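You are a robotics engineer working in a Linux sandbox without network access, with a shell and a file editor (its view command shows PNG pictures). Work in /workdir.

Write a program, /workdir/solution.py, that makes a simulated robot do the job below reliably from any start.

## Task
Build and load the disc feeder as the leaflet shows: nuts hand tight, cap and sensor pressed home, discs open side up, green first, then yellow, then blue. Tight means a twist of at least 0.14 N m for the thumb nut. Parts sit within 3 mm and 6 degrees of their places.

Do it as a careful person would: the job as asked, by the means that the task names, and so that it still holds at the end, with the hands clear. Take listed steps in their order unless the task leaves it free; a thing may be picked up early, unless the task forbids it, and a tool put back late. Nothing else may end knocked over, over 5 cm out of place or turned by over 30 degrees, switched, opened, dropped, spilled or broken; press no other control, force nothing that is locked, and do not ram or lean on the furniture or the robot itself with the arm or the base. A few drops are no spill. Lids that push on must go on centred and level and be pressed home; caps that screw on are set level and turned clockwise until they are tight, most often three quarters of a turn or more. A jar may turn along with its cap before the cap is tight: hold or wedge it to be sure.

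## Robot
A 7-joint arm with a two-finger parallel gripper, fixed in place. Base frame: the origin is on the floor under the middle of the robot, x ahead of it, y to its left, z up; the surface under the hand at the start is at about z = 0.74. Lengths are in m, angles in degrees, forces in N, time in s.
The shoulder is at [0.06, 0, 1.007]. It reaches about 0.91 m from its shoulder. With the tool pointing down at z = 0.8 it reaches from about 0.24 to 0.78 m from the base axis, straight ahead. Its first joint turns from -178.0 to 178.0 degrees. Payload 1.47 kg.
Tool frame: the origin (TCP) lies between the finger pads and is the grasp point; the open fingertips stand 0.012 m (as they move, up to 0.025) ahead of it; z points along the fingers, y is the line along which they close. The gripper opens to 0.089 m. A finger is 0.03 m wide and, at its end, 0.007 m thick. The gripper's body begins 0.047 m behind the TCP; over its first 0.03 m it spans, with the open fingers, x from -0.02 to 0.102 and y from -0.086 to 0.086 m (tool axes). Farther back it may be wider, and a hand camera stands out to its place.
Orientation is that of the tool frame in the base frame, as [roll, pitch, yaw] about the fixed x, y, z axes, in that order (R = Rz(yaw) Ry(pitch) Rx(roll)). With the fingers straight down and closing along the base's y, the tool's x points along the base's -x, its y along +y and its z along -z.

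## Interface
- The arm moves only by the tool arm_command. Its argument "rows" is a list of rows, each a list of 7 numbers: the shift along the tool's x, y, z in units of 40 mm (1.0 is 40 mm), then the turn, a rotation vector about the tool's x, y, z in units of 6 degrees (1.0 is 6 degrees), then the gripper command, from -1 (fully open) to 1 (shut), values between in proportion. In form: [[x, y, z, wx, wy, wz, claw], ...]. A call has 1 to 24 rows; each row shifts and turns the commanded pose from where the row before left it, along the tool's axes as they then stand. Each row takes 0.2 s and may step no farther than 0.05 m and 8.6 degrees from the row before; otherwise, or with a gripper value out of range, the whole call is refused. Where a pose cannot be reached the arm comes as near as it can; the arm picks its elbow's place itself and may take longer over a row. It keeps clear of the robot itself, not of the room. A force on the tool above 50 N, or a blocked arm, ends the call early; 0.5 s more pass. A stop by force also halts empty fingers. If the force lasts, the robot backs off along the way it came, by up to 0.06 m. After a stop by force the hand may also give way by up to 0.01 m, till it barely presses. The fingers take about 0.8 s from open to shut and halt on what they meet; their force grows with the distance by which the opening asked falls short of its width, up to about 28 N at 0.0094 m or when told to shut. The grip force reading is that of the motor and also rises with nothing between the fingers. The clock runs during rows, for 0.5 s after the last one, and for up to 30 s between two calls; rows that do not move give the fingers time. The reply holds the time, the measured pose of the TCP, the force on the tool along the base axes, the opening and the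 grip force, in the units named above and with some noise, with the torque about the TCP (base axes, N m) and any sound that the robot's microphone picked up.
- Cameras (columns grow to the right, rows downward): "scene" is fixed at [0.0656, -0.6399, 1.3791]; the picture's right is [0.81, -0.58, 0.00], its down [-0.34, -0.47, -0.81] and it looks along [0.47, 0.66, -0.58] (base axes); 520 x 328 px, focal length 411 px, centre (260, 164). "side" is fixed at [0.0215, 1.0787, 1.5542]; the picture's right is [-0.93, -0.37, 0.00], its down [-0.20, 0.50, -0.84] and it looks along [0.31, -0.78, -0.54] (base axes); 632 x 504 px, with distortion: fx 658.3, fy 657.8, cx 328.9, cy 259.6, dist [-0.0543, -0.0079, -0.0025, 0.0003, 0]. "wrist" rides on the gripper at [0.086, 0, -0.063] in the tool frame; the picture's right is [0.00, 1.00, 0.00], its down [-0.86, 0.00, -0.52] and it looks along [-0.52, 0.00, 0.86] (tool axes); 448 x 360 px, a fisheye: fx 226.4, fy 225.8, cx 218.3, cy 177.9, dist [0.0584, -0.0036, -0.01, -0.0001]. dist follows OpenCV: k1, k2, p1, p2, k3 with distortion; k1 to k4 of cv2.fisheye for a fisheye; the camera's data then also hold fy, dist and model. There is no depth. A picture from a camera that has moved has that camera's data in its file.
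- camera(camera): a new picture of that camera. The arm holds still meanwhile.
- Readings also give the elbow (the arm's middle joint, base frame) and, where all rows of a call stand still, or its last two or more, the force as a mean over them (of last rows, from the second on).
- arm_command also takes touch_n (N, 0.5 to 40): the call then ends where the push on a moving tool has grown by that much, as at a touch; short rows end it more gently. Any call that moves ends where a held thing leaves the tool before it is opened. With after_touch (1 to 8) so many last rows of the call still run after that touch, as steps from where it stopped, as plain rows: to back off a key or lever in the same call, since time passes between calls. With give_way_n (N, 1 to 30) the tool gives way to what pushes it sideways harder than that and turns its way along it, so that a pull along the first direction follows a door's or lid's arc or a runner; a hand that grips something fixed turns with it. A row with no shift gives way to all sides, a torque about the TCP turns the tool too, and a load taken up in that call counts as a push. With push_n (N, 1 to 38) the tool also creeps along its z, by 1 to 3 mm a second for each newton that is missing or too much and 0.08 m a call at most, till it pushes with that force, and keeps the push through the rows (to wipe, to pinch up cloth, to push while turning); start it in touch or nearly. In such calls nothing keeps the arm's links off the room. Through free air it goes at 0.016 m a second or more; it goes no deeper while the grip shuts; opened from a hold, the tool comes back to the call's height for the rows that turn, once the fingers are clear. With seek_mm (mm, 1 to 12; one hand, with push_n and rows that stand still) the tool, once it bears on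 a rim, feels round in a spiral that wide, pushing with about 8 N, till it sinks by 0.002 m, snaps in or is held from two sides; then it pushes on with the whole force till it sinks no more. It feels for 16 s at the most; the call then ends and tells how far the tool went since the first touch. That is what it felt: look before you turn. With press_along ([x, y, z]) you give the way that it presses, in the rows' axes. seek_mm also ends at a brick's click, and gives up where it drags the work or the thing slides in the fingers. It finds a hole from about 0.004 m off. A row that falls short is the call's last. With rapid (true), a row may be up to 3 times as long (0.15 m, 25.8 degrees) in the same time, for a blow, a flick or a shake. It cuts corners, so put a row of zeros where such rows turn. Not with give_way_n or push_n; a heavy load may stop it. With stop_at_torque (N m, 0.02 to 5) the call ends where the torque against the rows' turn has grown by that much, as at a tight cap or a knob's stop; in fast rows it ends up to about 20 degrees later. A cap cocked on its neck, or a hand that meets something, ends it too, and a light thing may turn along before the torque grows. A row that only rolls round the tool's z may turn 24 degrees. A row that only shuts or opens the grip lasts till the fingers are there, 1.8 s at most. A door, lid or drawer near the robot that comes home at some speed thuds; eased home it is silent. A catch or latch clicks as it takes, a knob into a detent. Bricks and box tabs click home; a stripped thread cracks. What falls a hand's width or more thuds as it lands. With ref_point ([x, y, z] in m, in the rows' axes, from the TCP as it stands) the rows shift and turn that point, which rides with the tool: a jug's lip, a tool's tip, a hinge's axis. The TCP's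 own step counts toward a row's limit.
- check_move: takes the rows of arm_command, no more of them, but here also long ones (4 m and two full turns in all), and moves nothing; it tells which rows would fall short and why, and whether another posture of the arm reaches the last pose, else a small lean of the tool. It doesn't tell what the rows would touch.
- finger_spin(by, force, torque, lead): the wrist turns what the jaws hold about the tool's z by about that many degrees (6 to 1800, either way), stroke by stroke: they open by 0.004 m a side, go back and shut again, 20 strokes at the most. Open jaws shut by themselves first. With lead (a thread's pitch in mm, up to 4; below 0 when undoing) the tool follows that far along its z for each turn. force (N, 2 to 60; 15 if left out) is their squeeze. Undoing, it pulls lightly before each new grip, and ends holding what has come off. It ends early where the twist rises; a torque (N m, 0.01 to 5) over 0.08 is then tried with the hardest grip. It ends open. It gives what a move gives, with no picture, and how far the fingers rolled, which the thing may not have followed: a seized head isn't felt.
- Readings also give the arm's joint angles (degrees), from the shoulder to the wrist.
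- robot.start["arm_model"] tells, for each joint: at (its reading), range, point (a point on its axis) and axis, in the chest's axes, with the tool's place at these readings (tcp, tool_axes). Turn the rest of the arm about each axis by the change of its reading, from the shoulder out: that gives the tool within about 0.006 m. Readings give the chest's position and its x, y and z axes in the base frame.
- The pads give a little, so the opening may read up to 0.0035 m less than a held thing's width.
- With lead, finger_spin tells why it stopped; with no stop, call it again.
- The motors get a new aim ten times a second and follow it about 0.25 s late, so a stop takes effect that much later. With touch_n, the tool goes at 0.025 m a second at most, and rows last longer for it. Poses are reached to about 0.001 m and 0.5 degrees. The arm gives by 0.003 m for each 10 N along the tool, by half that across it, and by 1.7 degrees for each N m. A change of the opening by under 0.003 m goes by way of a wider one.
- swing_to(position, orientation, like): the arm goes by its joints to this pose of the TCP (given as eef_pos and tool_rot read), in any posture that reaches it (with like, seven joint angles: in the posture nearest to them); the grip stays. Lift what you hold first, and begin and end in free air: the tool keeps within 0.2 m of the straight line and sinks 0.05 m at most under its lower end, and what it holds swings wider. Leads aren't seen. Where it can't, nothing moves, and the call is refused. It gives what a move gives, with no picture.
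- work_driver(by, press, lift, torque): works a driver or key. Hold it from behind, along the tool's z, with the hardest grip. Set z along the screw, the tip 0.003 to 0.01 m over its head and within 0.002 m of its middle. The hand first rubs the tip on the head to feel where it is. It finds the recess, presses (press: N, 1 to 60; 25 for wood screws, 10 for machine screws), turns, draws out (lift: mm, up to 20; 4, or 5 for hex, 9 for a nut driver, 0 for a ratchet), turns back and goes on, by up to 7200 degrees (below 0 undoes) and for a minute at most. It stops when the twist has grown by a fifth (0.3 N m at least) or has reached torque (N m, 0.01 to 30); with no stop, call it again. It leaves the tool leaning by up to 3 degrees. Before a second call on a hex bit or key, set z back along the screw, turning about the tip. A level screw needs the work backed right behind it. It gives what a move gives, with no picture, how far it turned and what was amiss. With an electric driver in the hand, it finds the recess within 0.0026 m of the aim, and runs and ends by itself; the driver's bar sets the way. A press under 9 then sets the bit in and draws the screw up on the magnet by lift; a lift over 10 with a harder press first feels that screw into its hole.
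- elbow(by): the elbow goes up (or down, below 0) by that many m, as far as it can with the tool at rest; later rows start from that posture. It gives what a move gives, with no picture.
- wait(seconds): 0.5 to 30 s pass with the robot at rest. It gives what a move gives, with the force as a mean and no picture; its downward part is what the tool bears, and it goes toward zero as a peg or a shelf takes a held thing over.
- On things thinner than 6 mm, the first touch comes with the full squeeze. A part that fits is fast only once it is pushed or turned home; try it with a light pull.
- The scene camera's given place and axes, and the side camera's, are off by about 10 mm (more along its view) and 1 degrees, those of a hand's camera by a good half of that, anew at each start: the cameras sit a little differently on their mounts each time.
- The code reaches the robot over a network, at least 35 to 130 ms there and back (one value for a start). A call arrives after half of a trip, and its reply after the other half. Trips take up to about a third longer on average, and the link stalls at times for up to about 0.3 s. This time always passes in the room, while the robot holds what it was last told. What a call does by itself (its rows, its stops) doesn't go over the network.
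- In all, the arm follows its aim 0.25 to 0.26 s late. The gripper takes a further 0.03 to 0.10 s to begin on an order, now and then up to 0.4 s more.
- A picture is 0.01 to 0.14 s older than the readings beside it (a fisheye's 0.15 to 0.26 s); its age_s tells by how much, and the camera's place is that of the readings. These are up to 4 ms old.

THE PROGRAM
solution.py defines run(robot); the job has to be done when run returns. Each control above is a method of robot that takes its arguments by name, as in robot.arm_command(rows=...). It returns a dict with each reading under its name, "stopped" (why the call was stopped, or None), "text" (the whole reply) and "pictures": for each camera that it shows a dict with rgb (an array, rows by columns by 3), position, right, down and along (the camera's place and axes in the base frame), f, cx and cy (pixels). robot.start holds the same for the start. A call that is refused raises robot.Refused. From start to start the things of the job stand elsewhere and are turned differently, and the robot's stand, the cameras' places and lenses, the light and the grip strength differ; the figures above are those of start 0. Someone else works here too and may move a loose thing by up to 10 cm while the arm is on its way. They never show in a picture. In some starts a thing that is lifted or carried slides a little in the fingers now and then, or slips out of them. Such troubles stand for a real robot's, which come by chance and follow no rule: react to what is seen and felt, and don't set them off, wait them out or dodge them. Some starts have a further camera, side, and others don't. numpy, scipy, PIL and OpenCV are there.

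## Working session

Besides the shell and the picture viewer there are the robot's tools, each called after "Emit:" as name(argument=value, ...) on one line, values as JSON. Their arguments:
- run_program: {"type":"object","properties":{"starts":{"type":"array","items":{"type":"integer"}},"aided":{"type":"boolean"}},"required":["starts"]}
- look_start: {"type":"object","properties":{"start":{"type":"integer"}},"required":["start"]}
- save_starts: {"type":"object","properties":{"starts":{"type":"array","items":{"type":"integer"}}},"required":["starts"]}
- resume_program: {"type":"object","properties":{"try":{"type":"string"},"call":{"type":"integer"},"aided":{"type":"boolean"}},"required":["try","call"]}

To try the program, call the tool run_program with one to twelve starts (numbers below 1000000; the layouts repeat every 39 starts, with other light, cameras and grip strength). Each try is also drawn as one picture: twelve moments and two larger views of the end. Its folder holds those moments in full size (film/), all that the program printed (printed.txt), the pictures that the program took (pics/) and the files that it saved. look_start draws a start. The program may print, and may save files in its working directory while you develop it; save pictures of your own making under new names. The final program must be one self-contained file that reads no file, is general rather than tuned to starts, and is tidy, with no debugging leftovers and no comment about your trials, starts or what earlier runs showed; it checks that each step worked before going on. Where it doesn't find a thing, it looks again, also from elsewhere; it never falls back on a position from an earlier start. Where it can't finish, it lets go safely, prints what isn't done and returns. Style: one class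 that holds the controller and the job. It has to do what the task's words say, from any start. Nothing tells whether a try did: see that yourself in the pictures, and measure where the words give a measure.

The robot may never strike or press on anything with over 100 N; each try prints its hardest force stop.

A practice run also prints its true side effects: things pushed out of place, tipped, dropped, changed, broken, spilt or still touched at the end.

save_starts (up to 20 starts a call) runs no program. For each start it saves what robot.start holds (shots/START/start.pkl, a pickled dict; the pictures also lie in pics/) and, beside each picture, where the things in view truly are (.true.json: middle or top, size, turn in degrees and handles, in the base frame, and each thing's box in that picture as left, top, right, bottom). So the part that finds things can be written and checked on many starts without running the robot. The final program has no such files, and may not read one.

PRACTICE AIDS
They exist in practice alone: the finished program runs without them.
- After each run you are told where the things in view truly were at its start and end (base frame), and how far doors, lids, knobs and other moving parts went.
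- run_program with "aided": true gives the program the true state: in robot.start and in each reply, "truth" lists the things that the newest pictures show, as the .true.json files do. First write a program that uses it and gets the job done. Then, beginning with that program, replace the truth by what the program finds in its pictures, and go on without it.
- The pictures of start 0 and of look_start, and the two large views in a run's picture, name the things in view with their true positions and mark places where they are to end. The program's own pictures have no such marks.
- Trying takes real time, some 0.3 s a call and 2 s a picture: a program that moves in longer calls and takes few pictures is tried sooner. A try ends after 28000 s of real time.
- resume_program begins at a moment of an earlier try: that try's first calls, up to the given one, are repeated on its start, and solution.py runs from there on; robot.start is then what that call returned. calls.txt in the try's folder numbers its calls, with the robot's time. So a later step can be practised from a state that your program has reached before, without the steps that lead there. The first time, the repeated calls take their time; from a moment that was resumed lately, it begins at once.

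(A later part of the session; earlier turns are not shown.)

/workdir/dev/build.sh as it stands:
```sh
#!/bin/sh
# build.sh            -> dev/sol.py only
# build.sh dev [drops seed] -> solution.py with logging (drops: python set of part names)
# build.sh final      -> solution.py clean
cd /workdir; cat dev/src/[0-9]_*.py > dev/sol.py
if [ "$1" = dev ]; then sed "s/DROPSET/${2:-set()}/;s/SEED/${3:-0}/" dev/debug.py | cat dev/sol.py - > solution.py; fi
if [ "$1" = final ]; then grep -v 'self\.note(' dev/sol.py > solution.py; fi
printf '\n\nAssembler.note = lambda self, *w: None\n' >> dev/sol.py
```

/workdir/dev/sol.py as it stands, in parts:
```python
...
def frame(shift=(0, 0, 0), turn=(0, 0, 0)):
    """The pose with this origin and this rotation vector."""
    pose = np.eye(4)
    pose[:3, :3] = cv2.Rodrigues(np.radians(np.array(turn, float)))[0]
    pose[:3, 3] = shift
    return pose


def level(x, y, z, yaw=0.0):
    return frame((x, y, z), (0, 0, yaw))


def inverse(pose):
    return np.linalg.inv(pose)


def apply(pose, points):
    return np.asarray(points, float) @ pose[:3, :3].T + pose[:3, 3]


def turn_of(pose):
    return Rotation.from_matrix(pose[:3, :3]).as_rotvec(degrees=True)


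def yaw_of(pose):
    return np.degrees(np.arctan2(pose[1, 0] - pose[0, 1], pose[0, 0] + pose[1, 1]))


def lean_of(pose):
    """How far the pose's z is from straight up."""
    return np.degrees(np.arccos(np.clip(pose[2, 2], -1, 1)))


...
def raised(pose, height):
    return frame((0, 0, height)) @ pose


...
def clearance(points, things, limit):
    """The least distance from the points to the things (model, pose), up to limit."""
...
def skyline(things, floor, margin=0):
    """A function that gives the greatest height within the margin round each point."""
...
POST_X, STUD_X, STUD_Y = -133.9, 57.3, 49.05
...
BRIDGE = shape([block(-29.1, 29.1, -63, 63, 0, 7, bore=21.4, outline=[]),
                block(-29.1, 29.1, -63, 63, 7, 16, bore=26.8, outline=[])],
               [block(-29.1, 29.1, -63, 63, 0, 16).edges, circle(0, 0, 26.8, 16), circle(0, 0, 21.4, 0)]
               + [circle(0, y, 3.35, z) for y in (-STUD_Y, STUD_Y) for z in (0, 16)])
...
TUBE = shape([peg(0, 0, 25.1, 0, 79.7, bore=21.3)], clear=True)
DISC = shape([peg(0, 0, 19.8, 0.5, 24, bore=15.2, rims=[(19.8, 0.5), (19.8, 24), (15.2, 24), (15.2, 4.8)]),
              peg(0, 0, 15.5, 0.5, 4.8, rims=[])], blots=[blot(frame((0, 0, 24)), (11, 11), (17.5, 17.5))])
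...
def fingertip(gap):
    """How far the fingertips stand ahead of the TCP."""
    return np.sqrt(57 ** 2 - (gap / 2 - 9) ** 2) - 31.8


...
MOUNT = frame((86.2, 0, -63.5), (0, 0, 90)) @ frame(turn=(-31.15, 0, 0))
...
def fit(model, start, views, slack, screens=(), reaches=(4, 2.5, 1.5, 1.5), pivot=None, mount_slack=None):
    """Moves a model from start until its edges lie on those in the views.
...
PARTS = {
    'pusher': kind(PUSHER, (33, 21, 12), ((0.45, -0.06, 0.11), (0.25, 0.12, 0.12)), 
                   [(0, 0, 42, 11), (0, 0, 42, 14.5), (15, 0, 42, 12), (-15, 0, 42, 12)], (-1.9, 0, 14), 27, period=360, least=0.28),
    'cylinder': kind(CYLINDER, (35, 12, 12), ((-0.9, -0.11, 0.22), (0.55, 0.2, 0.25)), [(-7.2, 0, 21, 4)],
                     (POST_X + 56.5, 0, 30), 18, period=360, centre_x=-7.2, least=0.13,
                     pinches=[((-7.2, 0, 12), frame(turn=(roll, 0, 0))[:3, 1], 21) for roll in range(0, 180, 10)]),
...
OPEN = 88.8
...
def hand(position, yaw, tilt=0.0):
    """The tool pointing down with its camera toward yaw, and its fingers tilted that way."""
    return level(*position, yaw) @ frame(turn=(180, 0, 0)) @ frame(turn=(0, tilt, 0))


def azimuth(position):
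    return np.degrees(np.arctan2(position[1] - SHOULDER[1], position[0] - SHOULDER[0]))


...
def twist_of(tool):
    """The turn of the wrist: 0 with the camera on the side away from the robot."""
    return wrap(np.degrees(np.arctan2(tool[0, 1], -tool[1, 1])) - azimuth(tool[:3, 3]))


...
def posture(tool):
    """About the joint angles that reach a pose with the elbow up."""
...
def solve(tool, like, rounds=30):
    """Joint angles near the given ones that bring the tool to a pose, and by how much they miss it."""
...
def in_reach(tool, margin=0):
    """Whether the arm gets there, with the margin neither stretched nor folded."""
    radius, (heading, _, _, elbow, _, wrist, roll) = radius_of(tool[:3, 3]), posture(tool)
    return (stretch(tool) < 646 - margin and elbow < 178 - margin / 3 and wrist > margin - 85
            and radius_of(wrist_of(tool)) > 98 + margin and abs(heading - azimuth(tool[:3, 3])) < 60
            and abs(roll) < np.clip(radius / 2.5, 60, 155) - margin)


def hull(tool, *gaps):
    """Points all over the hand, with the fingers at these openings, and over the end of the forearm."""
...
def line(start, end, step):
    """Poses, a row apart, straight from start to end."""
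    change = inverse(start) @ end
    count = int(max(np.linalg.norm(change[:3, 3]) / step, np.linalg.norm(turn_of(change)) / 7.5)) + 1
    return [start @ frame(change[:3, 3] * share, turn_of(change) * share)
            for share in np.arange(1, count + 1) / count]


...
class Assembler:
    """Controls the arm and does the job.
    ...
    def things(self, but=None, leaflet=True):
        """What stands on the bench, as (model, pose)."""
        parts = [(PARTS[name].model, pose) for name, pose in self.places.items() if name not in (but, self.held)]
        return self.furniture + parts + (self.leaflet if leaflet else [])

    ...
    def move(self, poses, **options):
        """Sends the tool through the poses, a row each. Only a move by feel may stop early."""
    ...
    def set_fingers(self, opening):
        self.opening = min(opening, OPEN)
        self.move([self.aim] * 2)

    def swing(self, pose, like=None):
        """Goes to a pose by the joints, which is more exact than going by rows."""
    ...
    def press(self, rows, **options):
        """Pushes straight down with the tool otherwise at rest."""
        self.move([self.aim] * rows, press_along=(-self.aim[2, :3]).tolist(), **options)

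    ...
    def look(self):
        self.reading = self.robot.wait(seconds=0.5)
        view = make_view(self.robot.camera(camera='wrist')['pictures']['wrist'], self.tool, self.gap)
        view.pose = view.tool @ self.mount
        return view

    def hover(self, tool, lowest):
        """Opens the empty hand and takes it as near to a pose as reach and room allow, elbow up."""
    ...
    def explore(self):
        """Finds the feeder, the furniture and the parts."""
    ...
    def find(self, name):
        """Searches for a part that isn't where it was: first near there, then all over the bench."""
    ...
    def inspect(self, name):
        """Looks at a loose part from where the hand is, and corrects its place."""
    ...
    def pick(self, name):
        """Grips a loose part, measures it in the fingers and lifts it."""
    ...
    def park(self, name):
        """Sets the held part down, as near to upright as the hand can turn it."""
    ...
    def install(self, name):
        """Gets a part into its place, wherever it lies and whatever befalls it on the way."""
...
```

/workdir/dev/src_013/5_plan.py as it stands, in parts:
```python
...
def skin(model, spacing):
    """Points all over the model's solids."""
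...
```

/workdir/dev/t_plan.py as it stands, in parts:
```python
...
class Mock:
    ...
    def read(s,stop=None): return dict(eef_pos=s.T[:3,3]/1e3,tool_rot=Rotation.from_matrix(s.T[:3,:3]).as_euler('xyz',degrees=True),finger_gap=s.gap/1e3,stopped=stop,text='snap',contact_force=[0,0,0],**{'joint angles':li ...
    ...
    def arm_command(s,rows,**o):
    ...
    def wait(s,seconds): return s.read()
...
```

```bash
cd /workdir && cat > dev/exp1.py <<'E'

# ---- experiment: drops on the bench
import traceback as _tb
np.set_printoptions(precision=2, suppress=True, linewidth=260)
_LOG = open('log.txt', 'w')
def _log(*w): print(*[('%.2f' % x if isinstance(x, (float, np.floating)) else x) for x in w], file=_LOG, flush=True)
Assembler.note = lambda s, *w: None
def ramp(A, gaps):
    rows = [[0, 0, 0, 0, 0, 0, float(np.clip(1 - 2 * g / OPEN, -1, 1))] for g in gaps]
    A.reading = A.robot.arm_command(rows=rows); A.opening = gaps[-1]
def run(robot):
    A = Assembler(robot)
    try:
        A.explore(); n = 'green disc'; p = PARTS[n]; A.left = [n]
        A.pick(n); A.park(n); spot = A.places[n].copy(); spot = level(*spot[:3, 3], azimuth(spot[:3, 3])); _log('spot', spot[:3, 3])
        for k in range(48):
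            how = k % 4; h = (11, 18)[k // 4 % 2]
            at = A.places[n][:3, 3]
            tool = hand(at + (0, 0, h + fingertip(40)), azimuth(spot[:3, 3]))
            A.set_fingers(60); A.swing(raised(tool, 30)); A.swing(tool); A.set_fingers(28); w = A.gap
            high = hand(spot[:3, 3] + (0, 0, h + fingertip(40) + 104 - (h - 11)), azimuth(spot[:3, 3]))
            A.swing(raised(tool, 30)); A.swing(high); A.reading = robot.wait(seconds=0.5); T = A.tool; g = A.gap
            if how == 0: ramp(A, [w + 9] * 2)
            if how == 1: ramp(A, list(np.linspace(w - 6, w + 4, 24)))
            if how == 2: ramp(A, [OPEN] * 2)
            if how == 3: ramp(A, [w - 2] * 3); ramp(A, [w + 20] * 2)
            A.set_fingers(OPEN); v = A.look(); G = level(*T[:2, 3], spot[2, 3], yaw_of(spot)); o = A.things(but=n)
            f = max((fit(DISC, G @ frame((x, y, 0)), [v], (4, 4, .1, .1, .1, 1), o, (5, 3, 2, 1.5)) for x in (-12, -6, 0, 6, 12) for y in (-12, -6, 0, 6, 12)), key=lambda f: f.support)
            _log('how', how, 'h', h, 'gap', w, g, 'support', f.support, (inverse(G) @ f.pose)[:2, 3]); A.places[n] = f.pose
            if f.support < .45:
                A.find(n); _log('refound', A.places[n][:3, 3], lean_of(A.places[n]))
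                while lean_of(A.places[n]) > 20: A.pick(n); A.park(n)
                A.hover(hand(A.places[n][:3, 3] + (0, 0, 100), azimuth(spot[:3, 3])), 95)
    except Exception: _log(_tb.format_exc())
E
cat dev/sol.py dev/exp1.py > solution.py
```

```text
(no output)
```

Emit:
run_program(starts=[27])

```text
start 27: the program ran to its end; ended at 792 s after 635 calls; force stops 0; side effects: none; picture: runs/022_start27/film.png
truly, at the start (base frame, m): pusher block middle [0.443, 0.471, 0.763], turned 131.0 degrees; air cylinder middle [0.263, 0.161, 0.757], turned -51.0 degrees; magazine bridge middle [0.445, -0.197, 0.752], turned 21.0 degrees; magazine tube middle [0.327, -0.204, 0.784], turned -171.0 degrees; test disc middle [0.546, 0.267, 0.752], turned 158.0 degrees; test disc middle [0.702, 0.421, 0.752], turned 84.0 degrees; test disc middle [0.297, 0.274, 0.752], turned -122.0 degrees; light sensor middle [0.215, -0.199, 0.757], turned -97.0 degrees; thumb nut middle [0.673, -0.219, 0.746], turned 25.0 degrees; thumb nut middle [0.251, 0.021, 0.746], turned -165.0 degrees; pivot cap middle [0.298, 0.447, 0.751], turned -115.0 degrees; leaflet middle [0.74, 0.06, 0.873], turned -102.0 degrees; kitting tray middle [0.398, -0.17, 0.746], turned -90.0 degrees
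truly, at the end (base frame, m): pusher block middle [0.443, 0.471, 0.763], turned 131.0 degrees; air cylinder middle [0.263, 0.161, 0.757], turned -51.0 degrees; magazine bridge middle [0.445, -0.197, 0.752], turned 21.0 degrees; magazine tube middle [0.327, -0.204, 0.784], turned -171.0 degrees; test disc middle [0.382, 0.395, 0.756], turned 175.0 degrees; test disc middle [0.702, 0.421, 0.752], turned 84.0 degrees; test disc middle [0.297, 0.274, 0.752], turned -122.0 degrees; light sensor middle [0.215, -0.199, 0.757], turned -97.0 degrees; thumb nut middle [0.673, -0.219, 0.746], turned 25.0 degrees; thumb nut middle [0.251, 0.021, 0.746], turned -165.0 degrees; pivot cap middle [0.298, 0.447, 0.751], turned -115.0 degrees; kitting tray middle [0.378, 0.419, 0.746], turned -94.0 degrees; linen tray middle [0.368, 0.655, 0.755], turned -90.0 degrees
```

```bash
cd /workdir; dev/build.sh dev; sort -s -k2,2 -k4,4 runs/022_start27/log.txt | cut -c1-120
```

```text
how 0 h 11 gap 39.70 39.70 support 0.75 [1.39 0.35]
how 0 h 11 gap 39.10 39.10 support 0.78 [1.17 1.41]
how 0 h 11 gap 39.20 39.20 support 0.83 [-0.43  0.67]
how 0 h 11 gap 39.60 39.60 support 0.78 [0.17 0.27]
how 0 h 11 gap 39.10 39.10 support 0.79 [0.23 0.18]
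how 0 h 11 gap 40.00 40.00 support 0.80 [ 0.56 -0.03]
how 0 h 18 gap 39.10 39.10 support 0.77 [1.36 1.88]
how 0 h 18 gap 39.10 39.10 support 0.80 [0.15 0.94]
how 0 h 18 gap 39.30 39.30 support 0.78 [ 0.69 -0.09]
how 0 h 18 gap 39.00 39.00 support 0.82 [ 0.45 -0.01]
how 0 h 18 gap 39.60 39.60 support 0.79 [-0.02  0.38]
how 0 h 18 gap 39.10 39.10 support 0.80 [-0.28  0.39]
how 1 h 11 gap 39.10 39.10 support 0.83 [-0.13  0.22]
how 1 h 11 gap 39.90 39.90 support 0.80 [-0.68  7.81]
how 1 h 11 gap 39.50 39.50 support 0.76 [-0.59 -8.07]
how 1 h 11 gap 39.60 39.60 support 0.77 [-0.64 -8.14]
how 1 h 11 gap 39.40 39.40 support 0.79 [-0.24 -0.07]
how 1 h 11 gap 40.00 40.00 support 0.76 [-1.16 -7.33]
how 1 h 18 gap 39.60 39.60 support 0.81 [-0.06  0.06]
how 1 h 18 gap 39.20 39.20 support 0.80 [-0.16 -0.2 ]
how 1 h 18 gap 39.20 39.20 support 0.79 [ 0.26 -0.  ]
how 1 h 18 gap 39.30 39.30 support 0.78 [0.02 0.26]
how 1 h 18 gap 39.20 39.20 support 0.80 [0.01 0.21]
how 1 h 18 gap 39.20 39.20 support 0.80 [-0.03  0.06]
how 2 h 11 gap 39.10 39.10 support 0.82 [0.87 0.27]
how 2 h 11 gap 39.20 39.20 support 0.76 [-0.02  0.37]
how 2 h 11 gap 39.40 39.40 support 0.81 [-0.09  0.04]
how 2 h 11 gap 39.40 39.40 support 0.78 [-0.03  0.12]
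how 2 h 11 gap 39.20 39.20 support 0.79 [0.13 0.09]
how 2 h 11 gap 39.80 39.80 support 0.82 [ 0.1  -0.26]
how 2 h 18 gap 39.30 39.30 support 0.78 [0.27 0.11]
how 2 h 18 gap 39.20 39.20 support 0.80 [0.36 0.  ]
how 2 h 18 gap 39.10 39.10 support 0.81 [0.1  0.19]
how 2 h 18 gap 39.10 39.10 support 0.77 [0.35 0.45]
how 2 h 18 gap 39.00 39.00 support 0.80 [-4.71  7.55]
how 2 h 18 gap 39.20 39.20 support 0.80 [0.33 0.05]
how 3 h 11 gap 39.50 39.50 support 0.78 [-0.22  0.09]
how 3 h 11 gap 39.20 39.20 support 0.76 [-0.66  1.13]
how 3 h 11 gap 39.60 39.60 support 0.79 [-0.35  0.12]
how 3 h 11 gap 39.20 39.20 support 0.78 [0.78 0.76]
how 3 h 11 gap 39.00 39.00 support 0.79 [0.57 2.9 ]
how 3 h 11 gap 39.50 39.50 support 0.75 [1.94 5.2 ]
how 3 h 18 gap 39.50 39.50 support 0.81 [0.24 0.36]
how 3 h 18 gap 39.20 39.20 support 0.80 [ 0.2 -0.2]
how 3 h 18 gap 39.70 39.70 support 0.80 [0.24 0.28]
how 3 h 18 gap 39.50 39.50 support 0.76 [0.53 0.41]
how 3 h 18 gap 40.00 40.00 support 0.78 [0.41 0.78]
how 3 h 18 gap 39.10 39.10 support 0.80 [-0.17  0.05]
spot [382.17 395.18 743.52]
```

```bash
cd /workdir
cat > dev/exp2.py <<'E'

# ---- experiment: drops in the tube
import traceback as _tb
np.set_printoptions(precision=2, suppress=True, linewidth=260)
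_LOG = open('log.txt', 'w')
def _log(*w): print(*[('%.2f' % x if isinstance(x, (float, np.floating)) else x) for x in w], file=_LOG, flush=True)
Assembler.note = lambda s, *w: None
def ramp(A, gaps):
    rows = [[0, 0, 0, 0, 0, 0, float(np.clip(1 - 2 * g / OPEN, -1, 1))] for g in gaps]
    A.reading = A.robot.arm_command(rows=rows); A.opening = gaps[-1]
def run(robot):
    A = Assembler(robot)
    try:
        A.explore(); n = 'green disc'; p = PARTS[n]; W = A.feeder
        A.install('bridge'); A.install('tube'); A.pick(n); A.park(n); spot = A.places[n][:3, 3].copy(); A.hover(raised(A.aim, 40), 95); A.inspect(n); spot = A.places[n][:3, 3].copy()
        G = W @ p.goal; grip = W @ hand((STUD_X, 50, 44 + fingertip(58)), 90); top = skyline(A.things(), A.bench, 24); rests = []
        for x, y in product(range(-300, 301, 15), range(-260, 200, 15)):
            P = W @ level(STUD_X + x, y, 0); t = W @ frame((x, y, -41)) @ inverse(W) @ grip
            if top(apply(P, BRIDGE.skin[:400])).max() < A.bench + 1 and in_reach(t, 10) and in_reach(raised(t, 110), 10) and abs(twist_of(t)) < 70 and clearance(hull(t, 70), A.things(), 12) > 10: rests.append((np.hypot(x, y), t))
        rest = min(rests, key=lambda r: r[0])[1]; _log('spot', spot, 'rest', (inverse(W) @ rest)[:3, 3])
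        across = min((0, 180), key=lambda y: abs(twist_of(W @ hand((STUD_X, 0, 150), y))))
        def up(T, z): return raised(T, A.bench + z - T[2, 3])
        def go(T, z):
            if A.aim[2, 3] < A.bench + z - 1: A.swing(up(A.aim, z))
            A.swing(up(T, z), solve(up(T, z), posture(up(T, z)))[0]); A.swing(T)
        for k in range(16):
            how = (k + int(A.bench * 100)) % 4; h = (11, 17, 18, 11)[how]; yaw = 90 if how == 3 else across
            high = W @ hand((STUD_X, 0, 127 + 2 + fingertip(40)), yaw)
            tool = hand(spot + (0, 0, h + fingertip(40)), azimuth(spot) + 0.5 * twist_of(high))
            A.set_fingers(54); go(tool, 180); A.set_fingers(28); w = A.gap
            go(raised(high, h - 11 + 12), 190); A.swing(high); g = A.gap; e = (inverse(W) @ A.tool)[:2, 3] - (STUD_X, 0); F = A.reading['contact_force']
            if how == 3: ramp(A, [w + 9] * 2)
            if how == 2: ramp(A, list(np.linspace(w - 6, w + 4, 24)))
            if how < 2: ramp(A, [OPEN] * 2)
            A.opening = OPEN; A.move(line(A.aim, raised(A.aim, 25), 13))
            eye = apply(G, (0, 0, 218)); A.swing(hand(eye, azimuth(eye), 10) @ frame(-MOUNT[:3, 3])); v = A.look(); o = A.things(but=n)
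            f = max((fit(DISC, G @ frame((x, 0, 0)), [v], (3, 1, .1, .1, .1, 1), o) for x in (-9, -6, -3, 0, 3, 6, 9)), key=lambda f: f.support)
            T = W @ PARTS['tube'].goal; t = fit(TUBE, T, [v], (1, 1, .1, .1, .1, 1), A.things(but='tube'))
            _log('how', how, 'gap', w, g, 'tool', e, 'F', np.linalg.norm(F), 'tube', (inverse(T) @ t.pose)[:2, 3], 'disc', f.support, (inverse(G) @ f.pose)[:2, 3])
            if f.support < .4: break
            A.set_fingers(70); go(grip, 170); A.set_fingers(46); go(raised(rest, 0.5), 150); A.set_fingers(70)
            go(hand(f.pose[:3, 3] + (0, 0, 11 + fingertip(40)), yaw_of(W) + 90), 170); A.set_fingers(28)
            off = (inverse(A.aim) @ f.pose)[0, 3]; down = hand(spot + (0, 0, 11.3 + fingertip(40)), azimuth(spot)); go(down, 170); A.set_fingers(70)
            A.swing(raised(down, 40)); v = A.look(); spot = fit(DISC, level(*spot), [v], (3, 3, .05, .1, .1, 1), [], (5, 3, 2, 1.5)).pose[:3, 3]
            go(rest, 170); A.set_fingers(46); go(raised(grip, 27), 150); A.press(18, push_n=6)
            if (A.tool - grip)[2, 3] > 1.5: A.press(6, push_n=8, seek_mm=3)
            if (A.tool - grip)[2, 3] > 2.5: _log('bridge not home'); break
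            A.set_fingers(70); A.swing(up(A.aim, 180))
    except Exception: _log(_tb.format_exc())
E
cat dev/sol.py dev/exp2.py > solution.py
```

```text
(no output)
```

Emit:
run_program(starts=[27,1,37,34,9,6])

```text
start 27: the program ran to its end; ended at 1269 s after 862 calls; force stops 0; side effects: none; picture: runs/023_start27/film.png
truly, at the start (base frame, m): pusher block middle [0.443, 0.471, 0.763], turned 131.0 degrees; air cylinder middle [0.263, 0.161, 0.757], turned -51.0 degrees; magazine bridge middle [0.445, -0.197, 0.752], turned 21.0 degrees; magazine tube middle [0.327, -0.204, 0.784], turned -171.0 degrees; test disc middle [0.546, 0.267, 0.752], turned 158.0 degrees; test disc middle [0.702, 0.421, 0.752], turned 84.0 degrees; test disc middle [0.297, 0.274, 0.752], turned -122.0 degrees; light sensor middle [0.215, -0.199, 0.757], turned -97.0 degrees; thumb nut middle [0.673, -0.219, 0.746], turned 25.0 degrees; thumb nut middle [0.251, 0.021, 0.746], turned -165.0 degrees; pivot cap middle [0.298, 0.447, 0.751], turned -115.0 degrees; leaflet middle [0.74, 0.06, 0.873], turned -102.0 degrees; kitting tray middle [0.398, -0.17, 0.746], turned -90.0 degrees
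truly, at the end (base frame, m): pusher block middle [0.443, 0.471, 0.763], turned 131.0 degrees; air cylinder middle [0.263, 0.161, 0.757], turned -51.0 degrees; magazine bridge middle [0.424, 0.058, 0.789], turned 90.0 degrees; magazine tube middle [0.424, 0.058, 0.827], turned -124.0 degrees; test disc middle [0.388, 0.375, 0.756], turned -25.0 degrees; test disc middle [0.702, 0.421, 0.752], turned 84.0 degrees; test disc middle [0.297, 0.274, 0.752], turned -122.0 degrees; light sensor middle [0.215, -0.199, 0.757], turned -97.0 degrees; thumb nut middle [0.673, -0.219, 0.746], turned 25.0 degrees; thumb nut middle [0.251, 0.021, 0.746], turned -165.0 degrees; pivot cap middle [0.298, 0.447, 0.751], turned -115.0 degrees; leaflet middle [0.74, 0.06, 0.873], turned -102.0 degrees; kitting tray middle [0.398, -0.17, 0.746], turned -90.0 degrees; kitting tray middle [0.378, 0.419, 0.746], turned -94.0 degrees

start 1: the program ran to its end; ended at 277 s after 166 calls; force stops 0; side effects: none; picture: runs/023_start1/film.png
truly, at the start (base frame, m): pusher block middle [0.254, 0.226, 0.759], turned -45.0 degrees; air cylinder middle [0.353, 0.449, 0.761], turned 175.0 degrees; magazine bridge middle [0.543, 0.029, 0.748], turned 169.0 degrees; magazine tube middle [0.253, 0.068, 0.78], turned 45.0 degrees; test disc middle [0.668, 0.341, 0.752], turned -102.0 degrees; test disc middle [0.477, 0.364, 0.756], turned 143.0 degrees; test disc middle [0.399, 0.38, 0.756], turned -163.0 degrees; light sensor middle [0.341, -0.171, 0.761], turned 83.0 degrees; thumb nut middle [0.442, -0.289, 0.746], turned -105.0 degrees; thumb nut middle [0.299, -0.213, 0.75], turned 28.0 degrees; pivot cap middle [0.615, 0.338, 0.748], turned 119.0 degrees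; kitting tray middle [0.394, 0.381, 0.746], turned -89.0 degrees; linen tray middle [0.368, 0.655, 0.755], turned -90.0 degrees; leaflet middle [0.734, 0.056, 0.873], turned -82.0 degrees
truly, at the end (base frame, m): pusher block middle [0.254, 0.226, 0.759], turned -45.0 degrees; air cylinder middle [0.353, 0.449, 0.761], turned 175.0 degrees; magazine bridge middle [0.423, 0.058, 0.789], turned 90.0 degrees; magazine tube middle [0.424, 0.058, 0.827], turned 45.0 degrees; test disc middle [0.668, 0.341, 0.752], turned -102.0 degrees; test disc middle [0.477, 0.364, 0.756], turned 143.0 degrees; test disc middle [0.399, 0.38, 0.756], turned -163.0 degrees; light sensor middle [0.341, -0.171, 0.761], turned 83.0 degrees; thumb nut middle [0.442, -0.289, 0.746], turned -105.0 degrees; thumb nut middle [0.299, -0.213, 0.75], turned 28.0 degrees; pivot cap middle [0.615, 0.338, 0.748], turned 119.0 degrees; kitting tray middle [0.394, 0.381, 0.746], turned -89.0 degrees; leaflet middle [0.734, 0.056, 0.873], turned -82.0 degrees; linen tray middle [0.368, 0.655, 0.755], turned -90.0 degrees

start 37: the program ran to its end; ended at 1340 s after 895 calls; force stops 0; side effects: none; picture: runs/023_start37/film.png
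truly, at the start (base frame, m): pusher block middle [0.541, 0.361, 0.759], turned -108.0 degrees; air cylinder middle [0.38, 0.13, 0.757], turned -122.0 degrees; magazine bridge middle [0.689, -0.054, 0.752], turned 136.0 degrees; magazine tube middle [0.767, 0.146, 0.78], turned 117.0 degrees; test disc middle [0.716, 0.208, 0.752], turned 126.0 degrees; test disc middle [0.405, 0.457, 0.756], turned -48.0 degrees; test disc middle [0.66, 0.261, 0.752], turned -114.0 degrees; light sensor middle [0.784, -0.06, 0.761], turned -1.0 degrees; thumb nut middle [0.5, 0.008, 0.746], turned 26.0 degrees; thumb nut middle [0.892, 0.052, 0.746], turned 24.0 degrees; pivot cap middle [0.534, 0.541, 0.748], turned 57.0 degrees
truly, at the end (base frame, m): pusher block middle [0.541, 0.361, 0.759], turned -108.0 degrees; air cylinder middle [0.38, 0.13, 0.757], turned -122.0 degrees; magazine bridge middle [0.612, 0.128, 0.789], turned 135.0 degrees; magazine tube middle [0.612, 0.128, 0.827], turned 119.0 degrees; test disc middle [0.379, 0.359, 0.756], turned 107.0 degrees; test disc middle [0.405, 0.457, 0.756], turned -48.0 degrees; test disc middle [0.66, 0.261, 0.752], turned -114.0 degrees; light sensor middle [0.784, -0.06, 0.761], turned -1.0 degrees; thumb nut middle [0.5, 0.008, 0.746], turned 26.0 degrees; thumb nut middle [0.892, 0.052, 0.746], turned 24.0 degrees; pivot cap middle [0.534, 0.541, 0.748], turned 57.0 degrees; leaflet middle [0.799, 0.354, 0.873], turned -50.0 degrees; kitting tray middle [0.755, -0.051, 0.746], turned -45.0 degrees; kitting tray middle [0.349, 0.386, 0.746], turned -43.0 degrees

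start 34: the program ran to its end; ended at 1356 s after 888 calls; force stops 0; side effects: none; picture: runs/023_start34/film.png
truly, at the start (base frame, m): pusher block middle [0.267, 0.326, 0.759], turned 150.0 degrees; air cylinder middle [0.434, 0.754, 0.757], turned 99.0 degrees; magazine bridge middle [0.431, 0.224, 0.748], turned 40.0 degrees; magazine tube middle [0.612, 0.374, 0.78], turned -70.0 degrees; test disc middle [0.205, 0.599, 0.756], turned -107.0 degrees; test disc middle [0.436, 0.621, 0.752], turned -97.0 degrees; test disc middle [0.269, 0.474, 0.756], turned -69.0 degrees; light sensor middle [0.809, 0.223, 0.757], turned -32.0 degrees; thumb nut middle [0.603, 0.03, 0.75], turned 30.0 degrees; thumb nut middle [0.306, 0.232, 0.746], turned 144.0 degrees; pivot cap middle [0.165, 0.461, 0.751], turned -116.0 degrees; kitting tray middle [0.216, 0.528, 0.746], turned -49.0 degrees; kitting tray middle [0.626, 0.116, 0.746], turned -55.0 degrees; leaflet middle [0.703, 0.514, 0.873], turned -49.0 degrees
truly, at the end (base frame, m): pusher block middle [0.267, 0.326, 0.759], turned 150.0 degrees; air cylinder middle [0.434, 0.754, 0.757], turned 99.0 degrees; magazine bridge middle [0.506, 0.305, 0.789], turned 135.0 degrees; magazine tube middle [0.505, 0.305, 0.827], turned -55.0 degrees; test disc middle [0.206, 0.522, 0.756], turned 21.0 degrees; test disc middle [0.436, 0.621, 0.752], turned -97.0 degrees; test disc middle [0.269, 0.474, 0.756], turned -69.0 degrees; light sensor middle [0.809, 0.223, 0.757], turned -32.0 degrees; thumb nut middle [0.603, 0.03, 0.75], turned 30.0 degrees; thumb nut middle [0.306, 0.232, 0.746], turned 144.0 degrees; pivot cap middle [0.165, 0.461, 0.751], turned -116.0 degrees; leaflet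 middle [0.703, 0.514, 0.873], turned -49.0 degrees; kitting tray middle [0.626, 0.116, 0.746], turned -55.0 degrees; kitting tray middle [0.215, 0.528, 0.746], turned -49.0 degrees
bridge: the bridge is not where it was

start 9: the program ran to its end; ended at 684 s after 486 calls; force stops 0; side effects: none; picture: runs/023_start9/film.png
truly, at the start (base frame, m): pusher block middle [0.18, 0.648, 0.763], turned -50.0 degrees; air cylinder middle [0.251, 0.617, 0.761], turned 40.0 degrees; magazine bridge middle [0.609, 0.219, 0.752], turned -153.0 degrees; magazine tube middle [0.777, 0.487, 0.78], turned 20.0 degrees; test disc middle [0.27, 0.426, 0.752], turned 119.0 degrees; test disc middle [0.215, 0.781, 0.756], turned -92.0 degrees; test disc middle [0.111, 0.457, 0.752], turned -16.0 degrees; light sensor middle [0.685, 0.118, 0.757], turned -92.0 degrees; thumb nut middle [0.542, 0.119, 0.75], turned -103.0 degrees; thumb nut middle [0.339, 0.364, 0.746], turned -111.0 degrees; pivot cap middle [0.056, 0.54, 0.748], turned -125.0 degrees; kitting tray middle [0.199, 0.651, 0.746], turned -41.0 degrees
truly, at the end (base frame, m): pusher block middle [0.18, 0.648, 0.763], turned -50.0 degrees; air cylinder middle [0.251, 0.617, 0.761], turned 40.0 degrees; magazine bridge middle [0.495, 0.435, 0.789], turned -47.0 degrees; magazine tube middle [0.448, 0.591, 0.777], turned -81.0 degrees; test disc middle [0.47, 0.41, 0.766], turned -3.0 degrees; test disc middle [0.215, 0.781, 0.756], turned -92.0 degrees; test disc middle [0.111, 0.457, 0.752], turned -16.0 degrees; light sensor middle [0.685, 0.118, 0.757], turned -92.0 degrees; thumb nut middle [0.542, 0.119, 0.75], turned -103.0 degrees; thumb nut middle [0.339, 0.364, 0.746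], turned -111.0 degrees; pivot cap middle [0.056, 0.54, 0.748], turned -125.0 degrees; kitting tray middle [0.607, 0.221, 0.746], turned -45.0 degrees; leaflet middle [0.538, 0.719, 0.873], turned -42.0 degrees; kitting tray middle [0.199, 0.651, 0.746], turned -41.0 degrees

start 6: the program ran to its end; ended at 546 s after 363 calls; force stops 0; side effects: df disc green is still touched; picture: runs/023_start6/film.png
truly, at the start (base frame, m): pusher block middle [0.284, 0.216, 0.759], turned -20.0 degrees; air cylinder middle [0.231, 0.488, 0.761], turned 61.0 degrees; magazine bridge middle [0.621, 0.074, 0.752], turned -39.0 degrees; magazine tube middle [0.654, 0.262, 0.78], turned 74.0 degrees; test disc middle [0.598, 0.313, 0.752], turned 136.0 degrees; test disc middle [0.373, 0.624, 0.752], turned -2.0 degrees; test disc middle [0.169, 0.302, 0.752], turned 155.0 degrees; light sensor middle [0.71, 0.201, 0.757], turned 127.0 degrees; thumb nut middle [0.402, 0.155, 0.746], turned -71.0 degrees; thumb nut middle [0.353, 0.119, 0.746], turned 16.0 degrees; pivot cap middle [0.293, 0.46, 0.751], turned 117.0 degrees
truly, at the end (base frame, m): pusher block middle [0.284, 0.216, 0.759], turned -20.0 degrees; air cylinder middle [0.231, 0.488, 0.761], turned 61.0 degrees; magazine bridge middle [0.439, 0.082, 0.748], turned -45.0 degrees; magazine tube middle [0.439, 0.082, 0.786], turned 105.0 degrees; test disc middle [0.633, 0.077, 0.756], turned -56.0 degrees; test disc middle [0.373, 0.624, 0.752], turned -2.0 degrees; test disc middle [0.169, 0.302, 0.752], turned 155.0 degrees; light sensor middle [0.71, 0.201, 0.757], turned 127.0 degrees; thumb nut middle [0.402, 0.155, 0.746], turned -71.0 degrees; thumb nut middle [0.353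, 0.119, 0.746], turned 16.0 degrees; pivot cap middle [0.293, 0.46, 0.751], turned 117.0 degrees; kitting tray middle [0.624, 0.011, 0.746], turned -42.0 degrees; leaflet middle [0.682, 0.491, 0.873], turned -52.0 degrees
```

```bash
cd /workdir; dev/build.sh dev; for d in runs/023*; do echo $d $(grep -c ^how $d/log.txt) $(grep -v ^how $d/log.txt | tail -1 | cut -c1-150); done; for d in runs/023*; do grep ^how $d/log.txt | sed "s/^/${d##*start} /"; done | sort -s -k3,3 | sed 's/gap //;s/  */ /g' | cut -c1-120
```

```text
runs/023_start1 0
runs/023_start27 16 spot [383.26 395.84 743.06] rest [-227.7 240. 24.58]
runs/023_start34 16 spot [196.85 529.53 742.67] rest [ 87.3 -150. 24.58]
runs/023_start37 16 spot [373.69 365.15 742.98] rest [ -17.7 -120. 24.58]
runs/023_start6 5
runs/023_start9 7
27 how 0 40.00 40.00 tool [0.34 0.22] F 0.41 tube [-0.24 0.5 ] disc 0.73 [ 1.3 -0.13]
27 how 0 39.80 39.80 tool [ 0.64 -0.08] F 0.73 tube [-0.56 0.76] disc 0.64 [-0.99 -0.43]
27 how 0 39.40 39.40 tool [ 0.04 -0.58] F 0.88 tube [-0.7 0.76] disc 0.73 [-2.03 1.12]
27 how 0 39.50 39.50 tool [ 0.04 -0.58] F 0.73 tube [0.18 0.43] disc 0.64 [0.12 0.08]
34 how 0 40.10 40.10 tool [0.3 0.12] F 1.44 tube [0.21 0.03] disc 0.66 [0.29 1.16]
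34 how 0 39.50 39.50 tool [0.23 0.19] F 0.81 tube [-0.33 0.66] disc 0.70 [2.31 0.83]
34 how 0 39.80 39.80 tool [0.09 0.19] F 0.85 tube [0. 0.4] disc 0.70 [-1.12 1.5 ]
34 how 0 39.50 39.50 tool [0.09 0.05] F 1.25 tube [0.27 0.13] disc 0.73 [-0.91 0.86]
37 how 0 39.30 39.30 tool [ 0.01 -0.18] F 0.41 tube [0.66 0.94] disc 0.69 [-2.32 0.33]
37 how 0 39.50 39.50 tool [0.23 0.45] F 0.61 tube [0.52 0.11] disc 0.64 [-2.07 -0.24]
37 how 0 39.30 39.30 tool [0.08 0.45] F 0.62 tube [0.65 0.26] disc 0.61 [-1.5 0.13]
37 how 0 39.40 39.40 tool [-0.2 0.45] F 0.58 tube [0.01 0.75] disc 0.67 [-1.15 1.52]
6 how 0 39.80 39.80 tool [ 0.14 -0.33] F 1.15 tube [0.68 0.94] disc 0.78 [ 5.97 -0.04]
9 how 0 39.40 39.40 tool [ 0.01 -0.59] F 1.00 tube [-0.29 -0.04] disc 0.55 [0.29 0.5 ]
9 how 0 39.40 39.40 tool [-0.48 0.33] F 0.95 tube [ 0.57 -0.15] disc 0.73 [-0.06 1.68]
27 how 1 39.40 39.40 tool [ 0.74 -0.08] F 1.90 tube [ 0.1 -0.03] disc 0.69 [1.62 0.87]
27 how 1 39.40 39.40 tool [ 0.34 -0.28] F 0.95 tube [-0.61 0.71] disc 0.67 [1.04 0.4 ]
27 how 1 39.60 39.60 tool [0.24 0.42] F 0.93 tube [-0.58 0.69] disc 0.75 [-3.59 -0.18]
27 how 1 39.80 39.80 tool [ 0.14 -0.58] F 0.45 tube [0.04 0.84] disc 0.74 [ 0.93 -0.95]
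34 how 1 39.90 39.90 tool [0.79 0.05] F 0.62 tube [-0.6 0.71] disc 0.72 [1.58 1.15]
34 how 1 39.10 39.10 tool [-0.2 -0.23] F 1.31 tube [-0.16 0.27] disc 0.67 [ 0.35 -0.65]
34 how 1 39.80 39.80 tool [-0.27 0.54] F 0.63 tube [-0.19 0.43] disc 0.67 [-1.65 1.59]
34 how 1 39.10 39.10 tool [ 0.09 -0.09] F 0.33 tube [-0.31 -0.19] disc 0.80 [-4.91 -1.51]
37 how 1 39.40 39.40 tool [0.08 0.31] F 0.44 tube [0.39 0.47] disc 0.71 [0.96 1.46]
37 how 1 39.50 39.50 tool [-0.13 0.1 ] F 1.03 tube [ 0.01 -0.29] disc 0.67 [-2.08 -1. ]
37 how 1 39.90 39.90 tool [0.15 0.52] F 0.51 tube [ 0.39 -0.36] disc 0.65 [2.03 0.95]
37 how 1 39.40 39.40 tool [-0.06 0.31] F 1.22 tube [0.06 0.68] disc 0.66 [-0.49 1.27]
6 how 1 39.60 39.60 tool [-0.07 0.02] F 0.75 tube [0.27 0.63] disc 0.72 [0.09 0.11]
9 how 1 39.30 39.30 tool [0.3 0.4] F 0.51 tube [0.34 0.45] disc 0.59 [-2.02 1.61]
9 how 1 39.10 39.10 tool [ 0.01 -0.02] F 0.81 tube [ 0.15 -0.59] disc 0.73 [ 2.41 -1.26]
27 how 2 40.00 40.00 tool [-0.26 0.12] F 1.32 tube [-0.89 1.58] disc 0.72 [-1.33 1.59]
27 how 2 39.80 39.80 tool [-0.06 -0.28] F 0.62 tube [-0.31 0.51] disc 0.79 [ 4.14 -0.57]
27 how 2 39.20 39.20 tool [ 0.24 -0.68] F 0.55 tube [-0.41 0.76] disc 0.76 [-0.42 -0.03]
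27 how 2 39.70 39.70 tool [ 0.04 -0.08] F 0.86 tube [-0.15 0.89] disc 0.72 [-2.6 1.34]
34 how 2 40.10 40.10 tool [0.16 0.12] F 0.64 tube [-0.24 0.01] disc 0.68 [3.5 0.25]
34 how 2 39.20 39.20 tool [0.51 0.33] F 0.99 tube [-0.01 0.54] disc 0.66 [-0.83 1.63]
34 how 2 39.10 39.10 tool [0.02 0.69] F 0.96 tube [-0.3 0.25] disc 0.65 [-0.26 1.16]
34 how 2 40.10 40.10 tool [-0.13 0.69] F 0.87 tube [-0.27 0.19] disc 0.71 [-0.02 -0.04]
37 how 2 39.40 39.40 tool [0.15 0.1 ] F 1.05 tube [0.34 0.28] disc 0.56 [0.44 0.28]
37 how 2 39.80 39.80 tool [0.3 0.24] F 0.75 tube [ 0.18 -0.57] disc 0.46 [0.23 0.11]
37 how 2 39.50 39.50 tool [ 0.37 -0.39] F 0.64 tube [0.2 0.7] disc 0.63 [2.62 1.8 ]
37 how 2 40.00 40.00 tool [-0.41 -0.47] F 0.54 tube [-0.15 0.19] disc 0.79 [-2.31 1.5 ]
6 how 2 39.60 39.60 tool [-0.21 0.58] F 1.48 tube [0.75 0.94] disc 0.64 [0.27 0.58]
6 how 2 39.60 39.60 tool [-0.07 -0.26] F 0.97 tube [0.47 0.55] disc 0.67 [0.23 1.66]
9 how 2 39.30 39.30 tool [ 0.01 -0.02] F 0.41 tube [ 0.08 -0. ] disc 0.77 [-0.17 1.32]
9 how 2 38.90 38.90 tool [-0.55 0.54] F 0.54 tube [0.14 0.22] disc 0.59 [ 0.37 -0.04]
27 how 3 39.60 39.60 tool [-0.36 -0.28] F 0.73 tube [-0.57 0.84] disc 0.67 [-1.77 -0.77]
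27 how 3 39.90 39.90 tool [-0.16 0.22] F 0.14 tube [-0.62 1.06] disc 0.73 [-2.17 0.43]
27 how 3 39.30 39.30 tool [0.54 0.12] F 0.95 tube [0.26 0.59] disc 0.70 [-2.5 -0.82]
27 how 3 40.30 40.30 tool [-0.16 0.22] F 0.66 tube [-0.15 0.67] disc 0.66 [-2.65 0.72]
34 how 3 39.50 39.50 tool [-0.41 -0.16] F 0.86 tube [0.34 1.6 ] disc 0.69 [-0.5 2.02]
34 how 3 39.60 39.60 tool [-0.27 0.54] F 0.98 tube [-0.85 0.03] disc 0.59 [0.74 0.36]
34 how 3 39.90 39.90 tool [0.23 0.33] F 0.91 tube [0.28 0.13] disc 0.71 [0.27 0.84]
34 how 3 39.40 39.40 tool [-0.2 -0.09] F 1.25 tube [0.51 0.35] disc 0.74 [ 4.18 -0.62]
37 how 3 39.40 39.40 tool [0.08 0.6 ] F 0.67 tube [0.45 0.42] disc 0.62 [0.25 0.92]
37 how 3 40.00 40.00 tool [-0.2 0.03] F 1.30 tube [0.17 0.8 ] disc 0.62 [0.24 1.59]
37 how 3 39.80 39.80 tool [ 0.08 -0.39] F 0.92 tube [-0.24 1.31] disc 0.78 [-1.34 1.9 ]
37 how 3 39.20 39.20 tool [ 0.15 -0.04] F 1.03 tube [-0.21 0.56] disc 0.60 [-1.45 -0.89]
6 how 3 39.60 39.60 tool [-0.77 0.3 ] F 1.44 tube [0.13 0.22] disc 0.71 [0.57 0.1 ]
9 how 3 39.40 39.40 tool [ 0.01 -0.02] F 1.09 tube [ 0.64 -0.31] disc 0.71 [4.65 1.23]
```

```bash
cd /workdir
python - <<'E'
s=open('dev/exp2.py').read()
a=s.index('def run(robot):')
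s=s[:a]+'''def run(robot):
    A = Assembler(robot)
    try:
        A.explore(); n = 'green disc'; p = PARTS[n]; W = A.feeder; G = W @ p.goal
        mode = 'tight' if W[0, 3] < 500 else 'bridge'
        across = min((0, 180), key=lambda y: abs(twist_of(W @ hand((STUD_X, 0, 150), y))))
        def up(T, z): return raised(T, A.bench + z - T[2, 3])
        def go(T, z):
            if A.aim[2, 3] < A.bench + z - 1: A.swing(up(A.aim, z))
            A.swing(up(T, z), solve(up(T, z), posture(up(T, z)))[0]); A.swing(T)
        def measure():
            A.opening = OPEN; A.move(line(A.aim, raised(A.aim, 25), 13))
            eye = apply(G, (0, 0, 218)); A.swing(hand(eye, azimuth(eye), 10) @ frame(-MOUNT[:3, 3])); v = A.look(); o = A.things(but=n)
            return v, max((fit(DISC, G @ frame((x, 0, 0)), [v], (3, 1, .1, .1, .1, 1), o) for x in (-9, -6, -3, 0, 3, 6, 9)), key=lambda f: f.support)
        def drop(h, yaw):
            held = A.tool @ frame((0, 0, h + fingertip(40))) @ frame(turn=(180, 0, 0)); v = A.look()
            f = fit(DISC, held, [v], (1.5, .05, .05, .1, .1, .3), A.things(but=n), (3, 1.5, 1.5)); ih = frame((inverse(v.tool) @ f.pose)[:3, 3] * (1, 0, 0))
            high = W @ hand((STUD_X, 0, 127 + 2 + fingertip(40)), yaw) @ inverse(ih)
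            go(raised(high, h - 11 + 12), 190)
            for _ in range(4):
                err = (high - A.tool)[:3, 3] * (1, 1, 0)
                if np.linalg.norm(err) < 0.25: break
                A.swing(frame(err) @ A.aim)
            err = (high - A.tool)[:3, 3] * (1, 1, 0); A.swing(frame(err) @ raised(A.aim, -(h - 11 + 12)))
            for _ in range(4):
                err = (high - A.tool)[:3, 3] * (1, 1, 0)
                if np.linalg.norm(err) < 0.25: break
                A.swing(frame(err) @ A.aim)
            A.reading = robot.wait(seconds=0.5); e = (inverse(W) @ A.tool @ ih)[:2, 3] - (STUD_X, 0); lean = turn_of(inverse(high) @ A.tool)[:2]
            ramp(A, [OPEN] * 2); e2 = (inverse(W) @ A.tool @ ih)[:2, 3] - (STUD_X, 0)
            return 'ih', ih[0, 3], 'e', e, e2, 'lean', lean
        A.pick(n); A.park(n); A.hover(raised(A.aim, 40), 95); A.inspect(n); spot = A.places[n][:3, 3].copy(); at = spot
        for k in range(8):
            A.set_fingers(54); go(hand(at + (0, 0, 11 + fingertip(40)), yaw_of(W) + 90), 180); A.set_fingers(28)
            r = drop(11, 90); v, f = measure(); at = f.pose[:3, 3]; _log('how bare', *r, 'disc', f.support, (inverse(G) @ f.pose)[:2, 3])
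            if f.support < .4 or abs(f.pose[2, 3] - G[2, 3]) > 2: return
        A.set_fingers(54); go(hand(at + (0, 0, 11 + fingertip(40)), yaw_of(W) + 90), 180); A.set_fingers(28); go(hand(spot + (0, 0, 11.3 + fingertip(40)), azimuth(spot)), 170); A.set_fingers(70)
        A.swing(raised(A.aim, 40)); spot = fit(DISC, level(*spot), [A.look()], (3, 3, .05, .1, .1, 1), [], (5, 3, 2, 1.5)).pose[:3, 3]
        A.install('bridge')
        grip = W @ hand((STUD_X, 50, 44 + fingertip(58)), 90); top = skyline(A.things(), A.bench, 24); rests = []
        for x, y in product(range(-300, 301, 15), range(-260, 200, 15)):
            P = W @ level(STUD_X + x, y, 0); t = W @ frame((x, y, -41)) @ inverse(W) @ grip
            if top(apply(P, BRIDGE.skin[:400])).max() < A.bench + 1 and in_reach(t, 10) and in_reach(raised(t, 110), 10) and abs(twist_of(t)) < 70 and clearance(hull(t, 70), A.things(), 12) > 10: rests.append((np.hypot(x, y), t))
        rest = min(rests, key=lambda r: r[0])[1]
        for k in range(14):
            if k == 6: A.install('tube')
            h = 11; high = W @ hand((STUD_X, 0, 150), across)
            A.set_fingers(54); go(hand(spot + (0, 0, h + fingertip(40)), azimuth(spot) + 0.5 * twist_of(high)), 180); A.set_fingers(28)
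            r = drop(h, across); v, f = measure()
            T = W @ PARTS['tube'].goal; t = fit(TUBE, T, [v], (1, 1, .1, .1, .1, 1), A.things(but='tube'))
            B = W @ PARTS['bridge'].goal; b = fit(BRIDGE, B, [v], (1, 1, .1, .1, .1, 1), A.things(but='bridge'))
            _log('how', 'tube' if k > 5 else 'bridge', *r, 'tube', (inverse(T) @ t.pose)[:2, 3] * (k > 5), 'bridge', (inverse(B) @ b.pose)[:2, 3], 'disc', f.support, (inverse(G) @ f.pose)[:2, 3])
            if f.support < .4: break
            A.set_fingers(70); go(grip, 170); A.set_fingers(46); go(raised(rest, 0.5), 150); A.set_fingers(70)
            go(hand(f.pose[:3, 3] + (0, 0, 11 + fingertip(40)), yaw_of(W) + 90), 170); A.set_fingers(28)
            down = hand(spot + (0, 0, 11.3 + fingertip(40)), azimuth(spot)); go(down, 170); A.set_fingers(70)
            A.swing(raised(down, 40)); v = A.look(); spot = fit(DISC, level(*spot), [v], (3, 3, .05, .1, .1, 1), [], (5, 3, 2, 1.5)).pose[:3, 3]
            go(rest, 170); A.set_fingers(46); go(raised(grip, 27), 150); A.press(18, push_n=6)
            if (A.tool - grip)[2, 3] > 1.5: A.press(6, push_n=8, seek_mm=3)
            if (A.tool - grip)[2, 3] > 2.5: _log('bridge not home'); break
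            A.set_fingers(70); A.swing(up(A.aim, 180))
    except Exception: _log(_tb.format_exc())
'''
open('dev/exp3.py','w').write(s)
E
cat dev/sol.py dev/exp3.py > solution.py; python -m pyflakes solution.py 2>/dev/null | head
```

```text
(no output)
```

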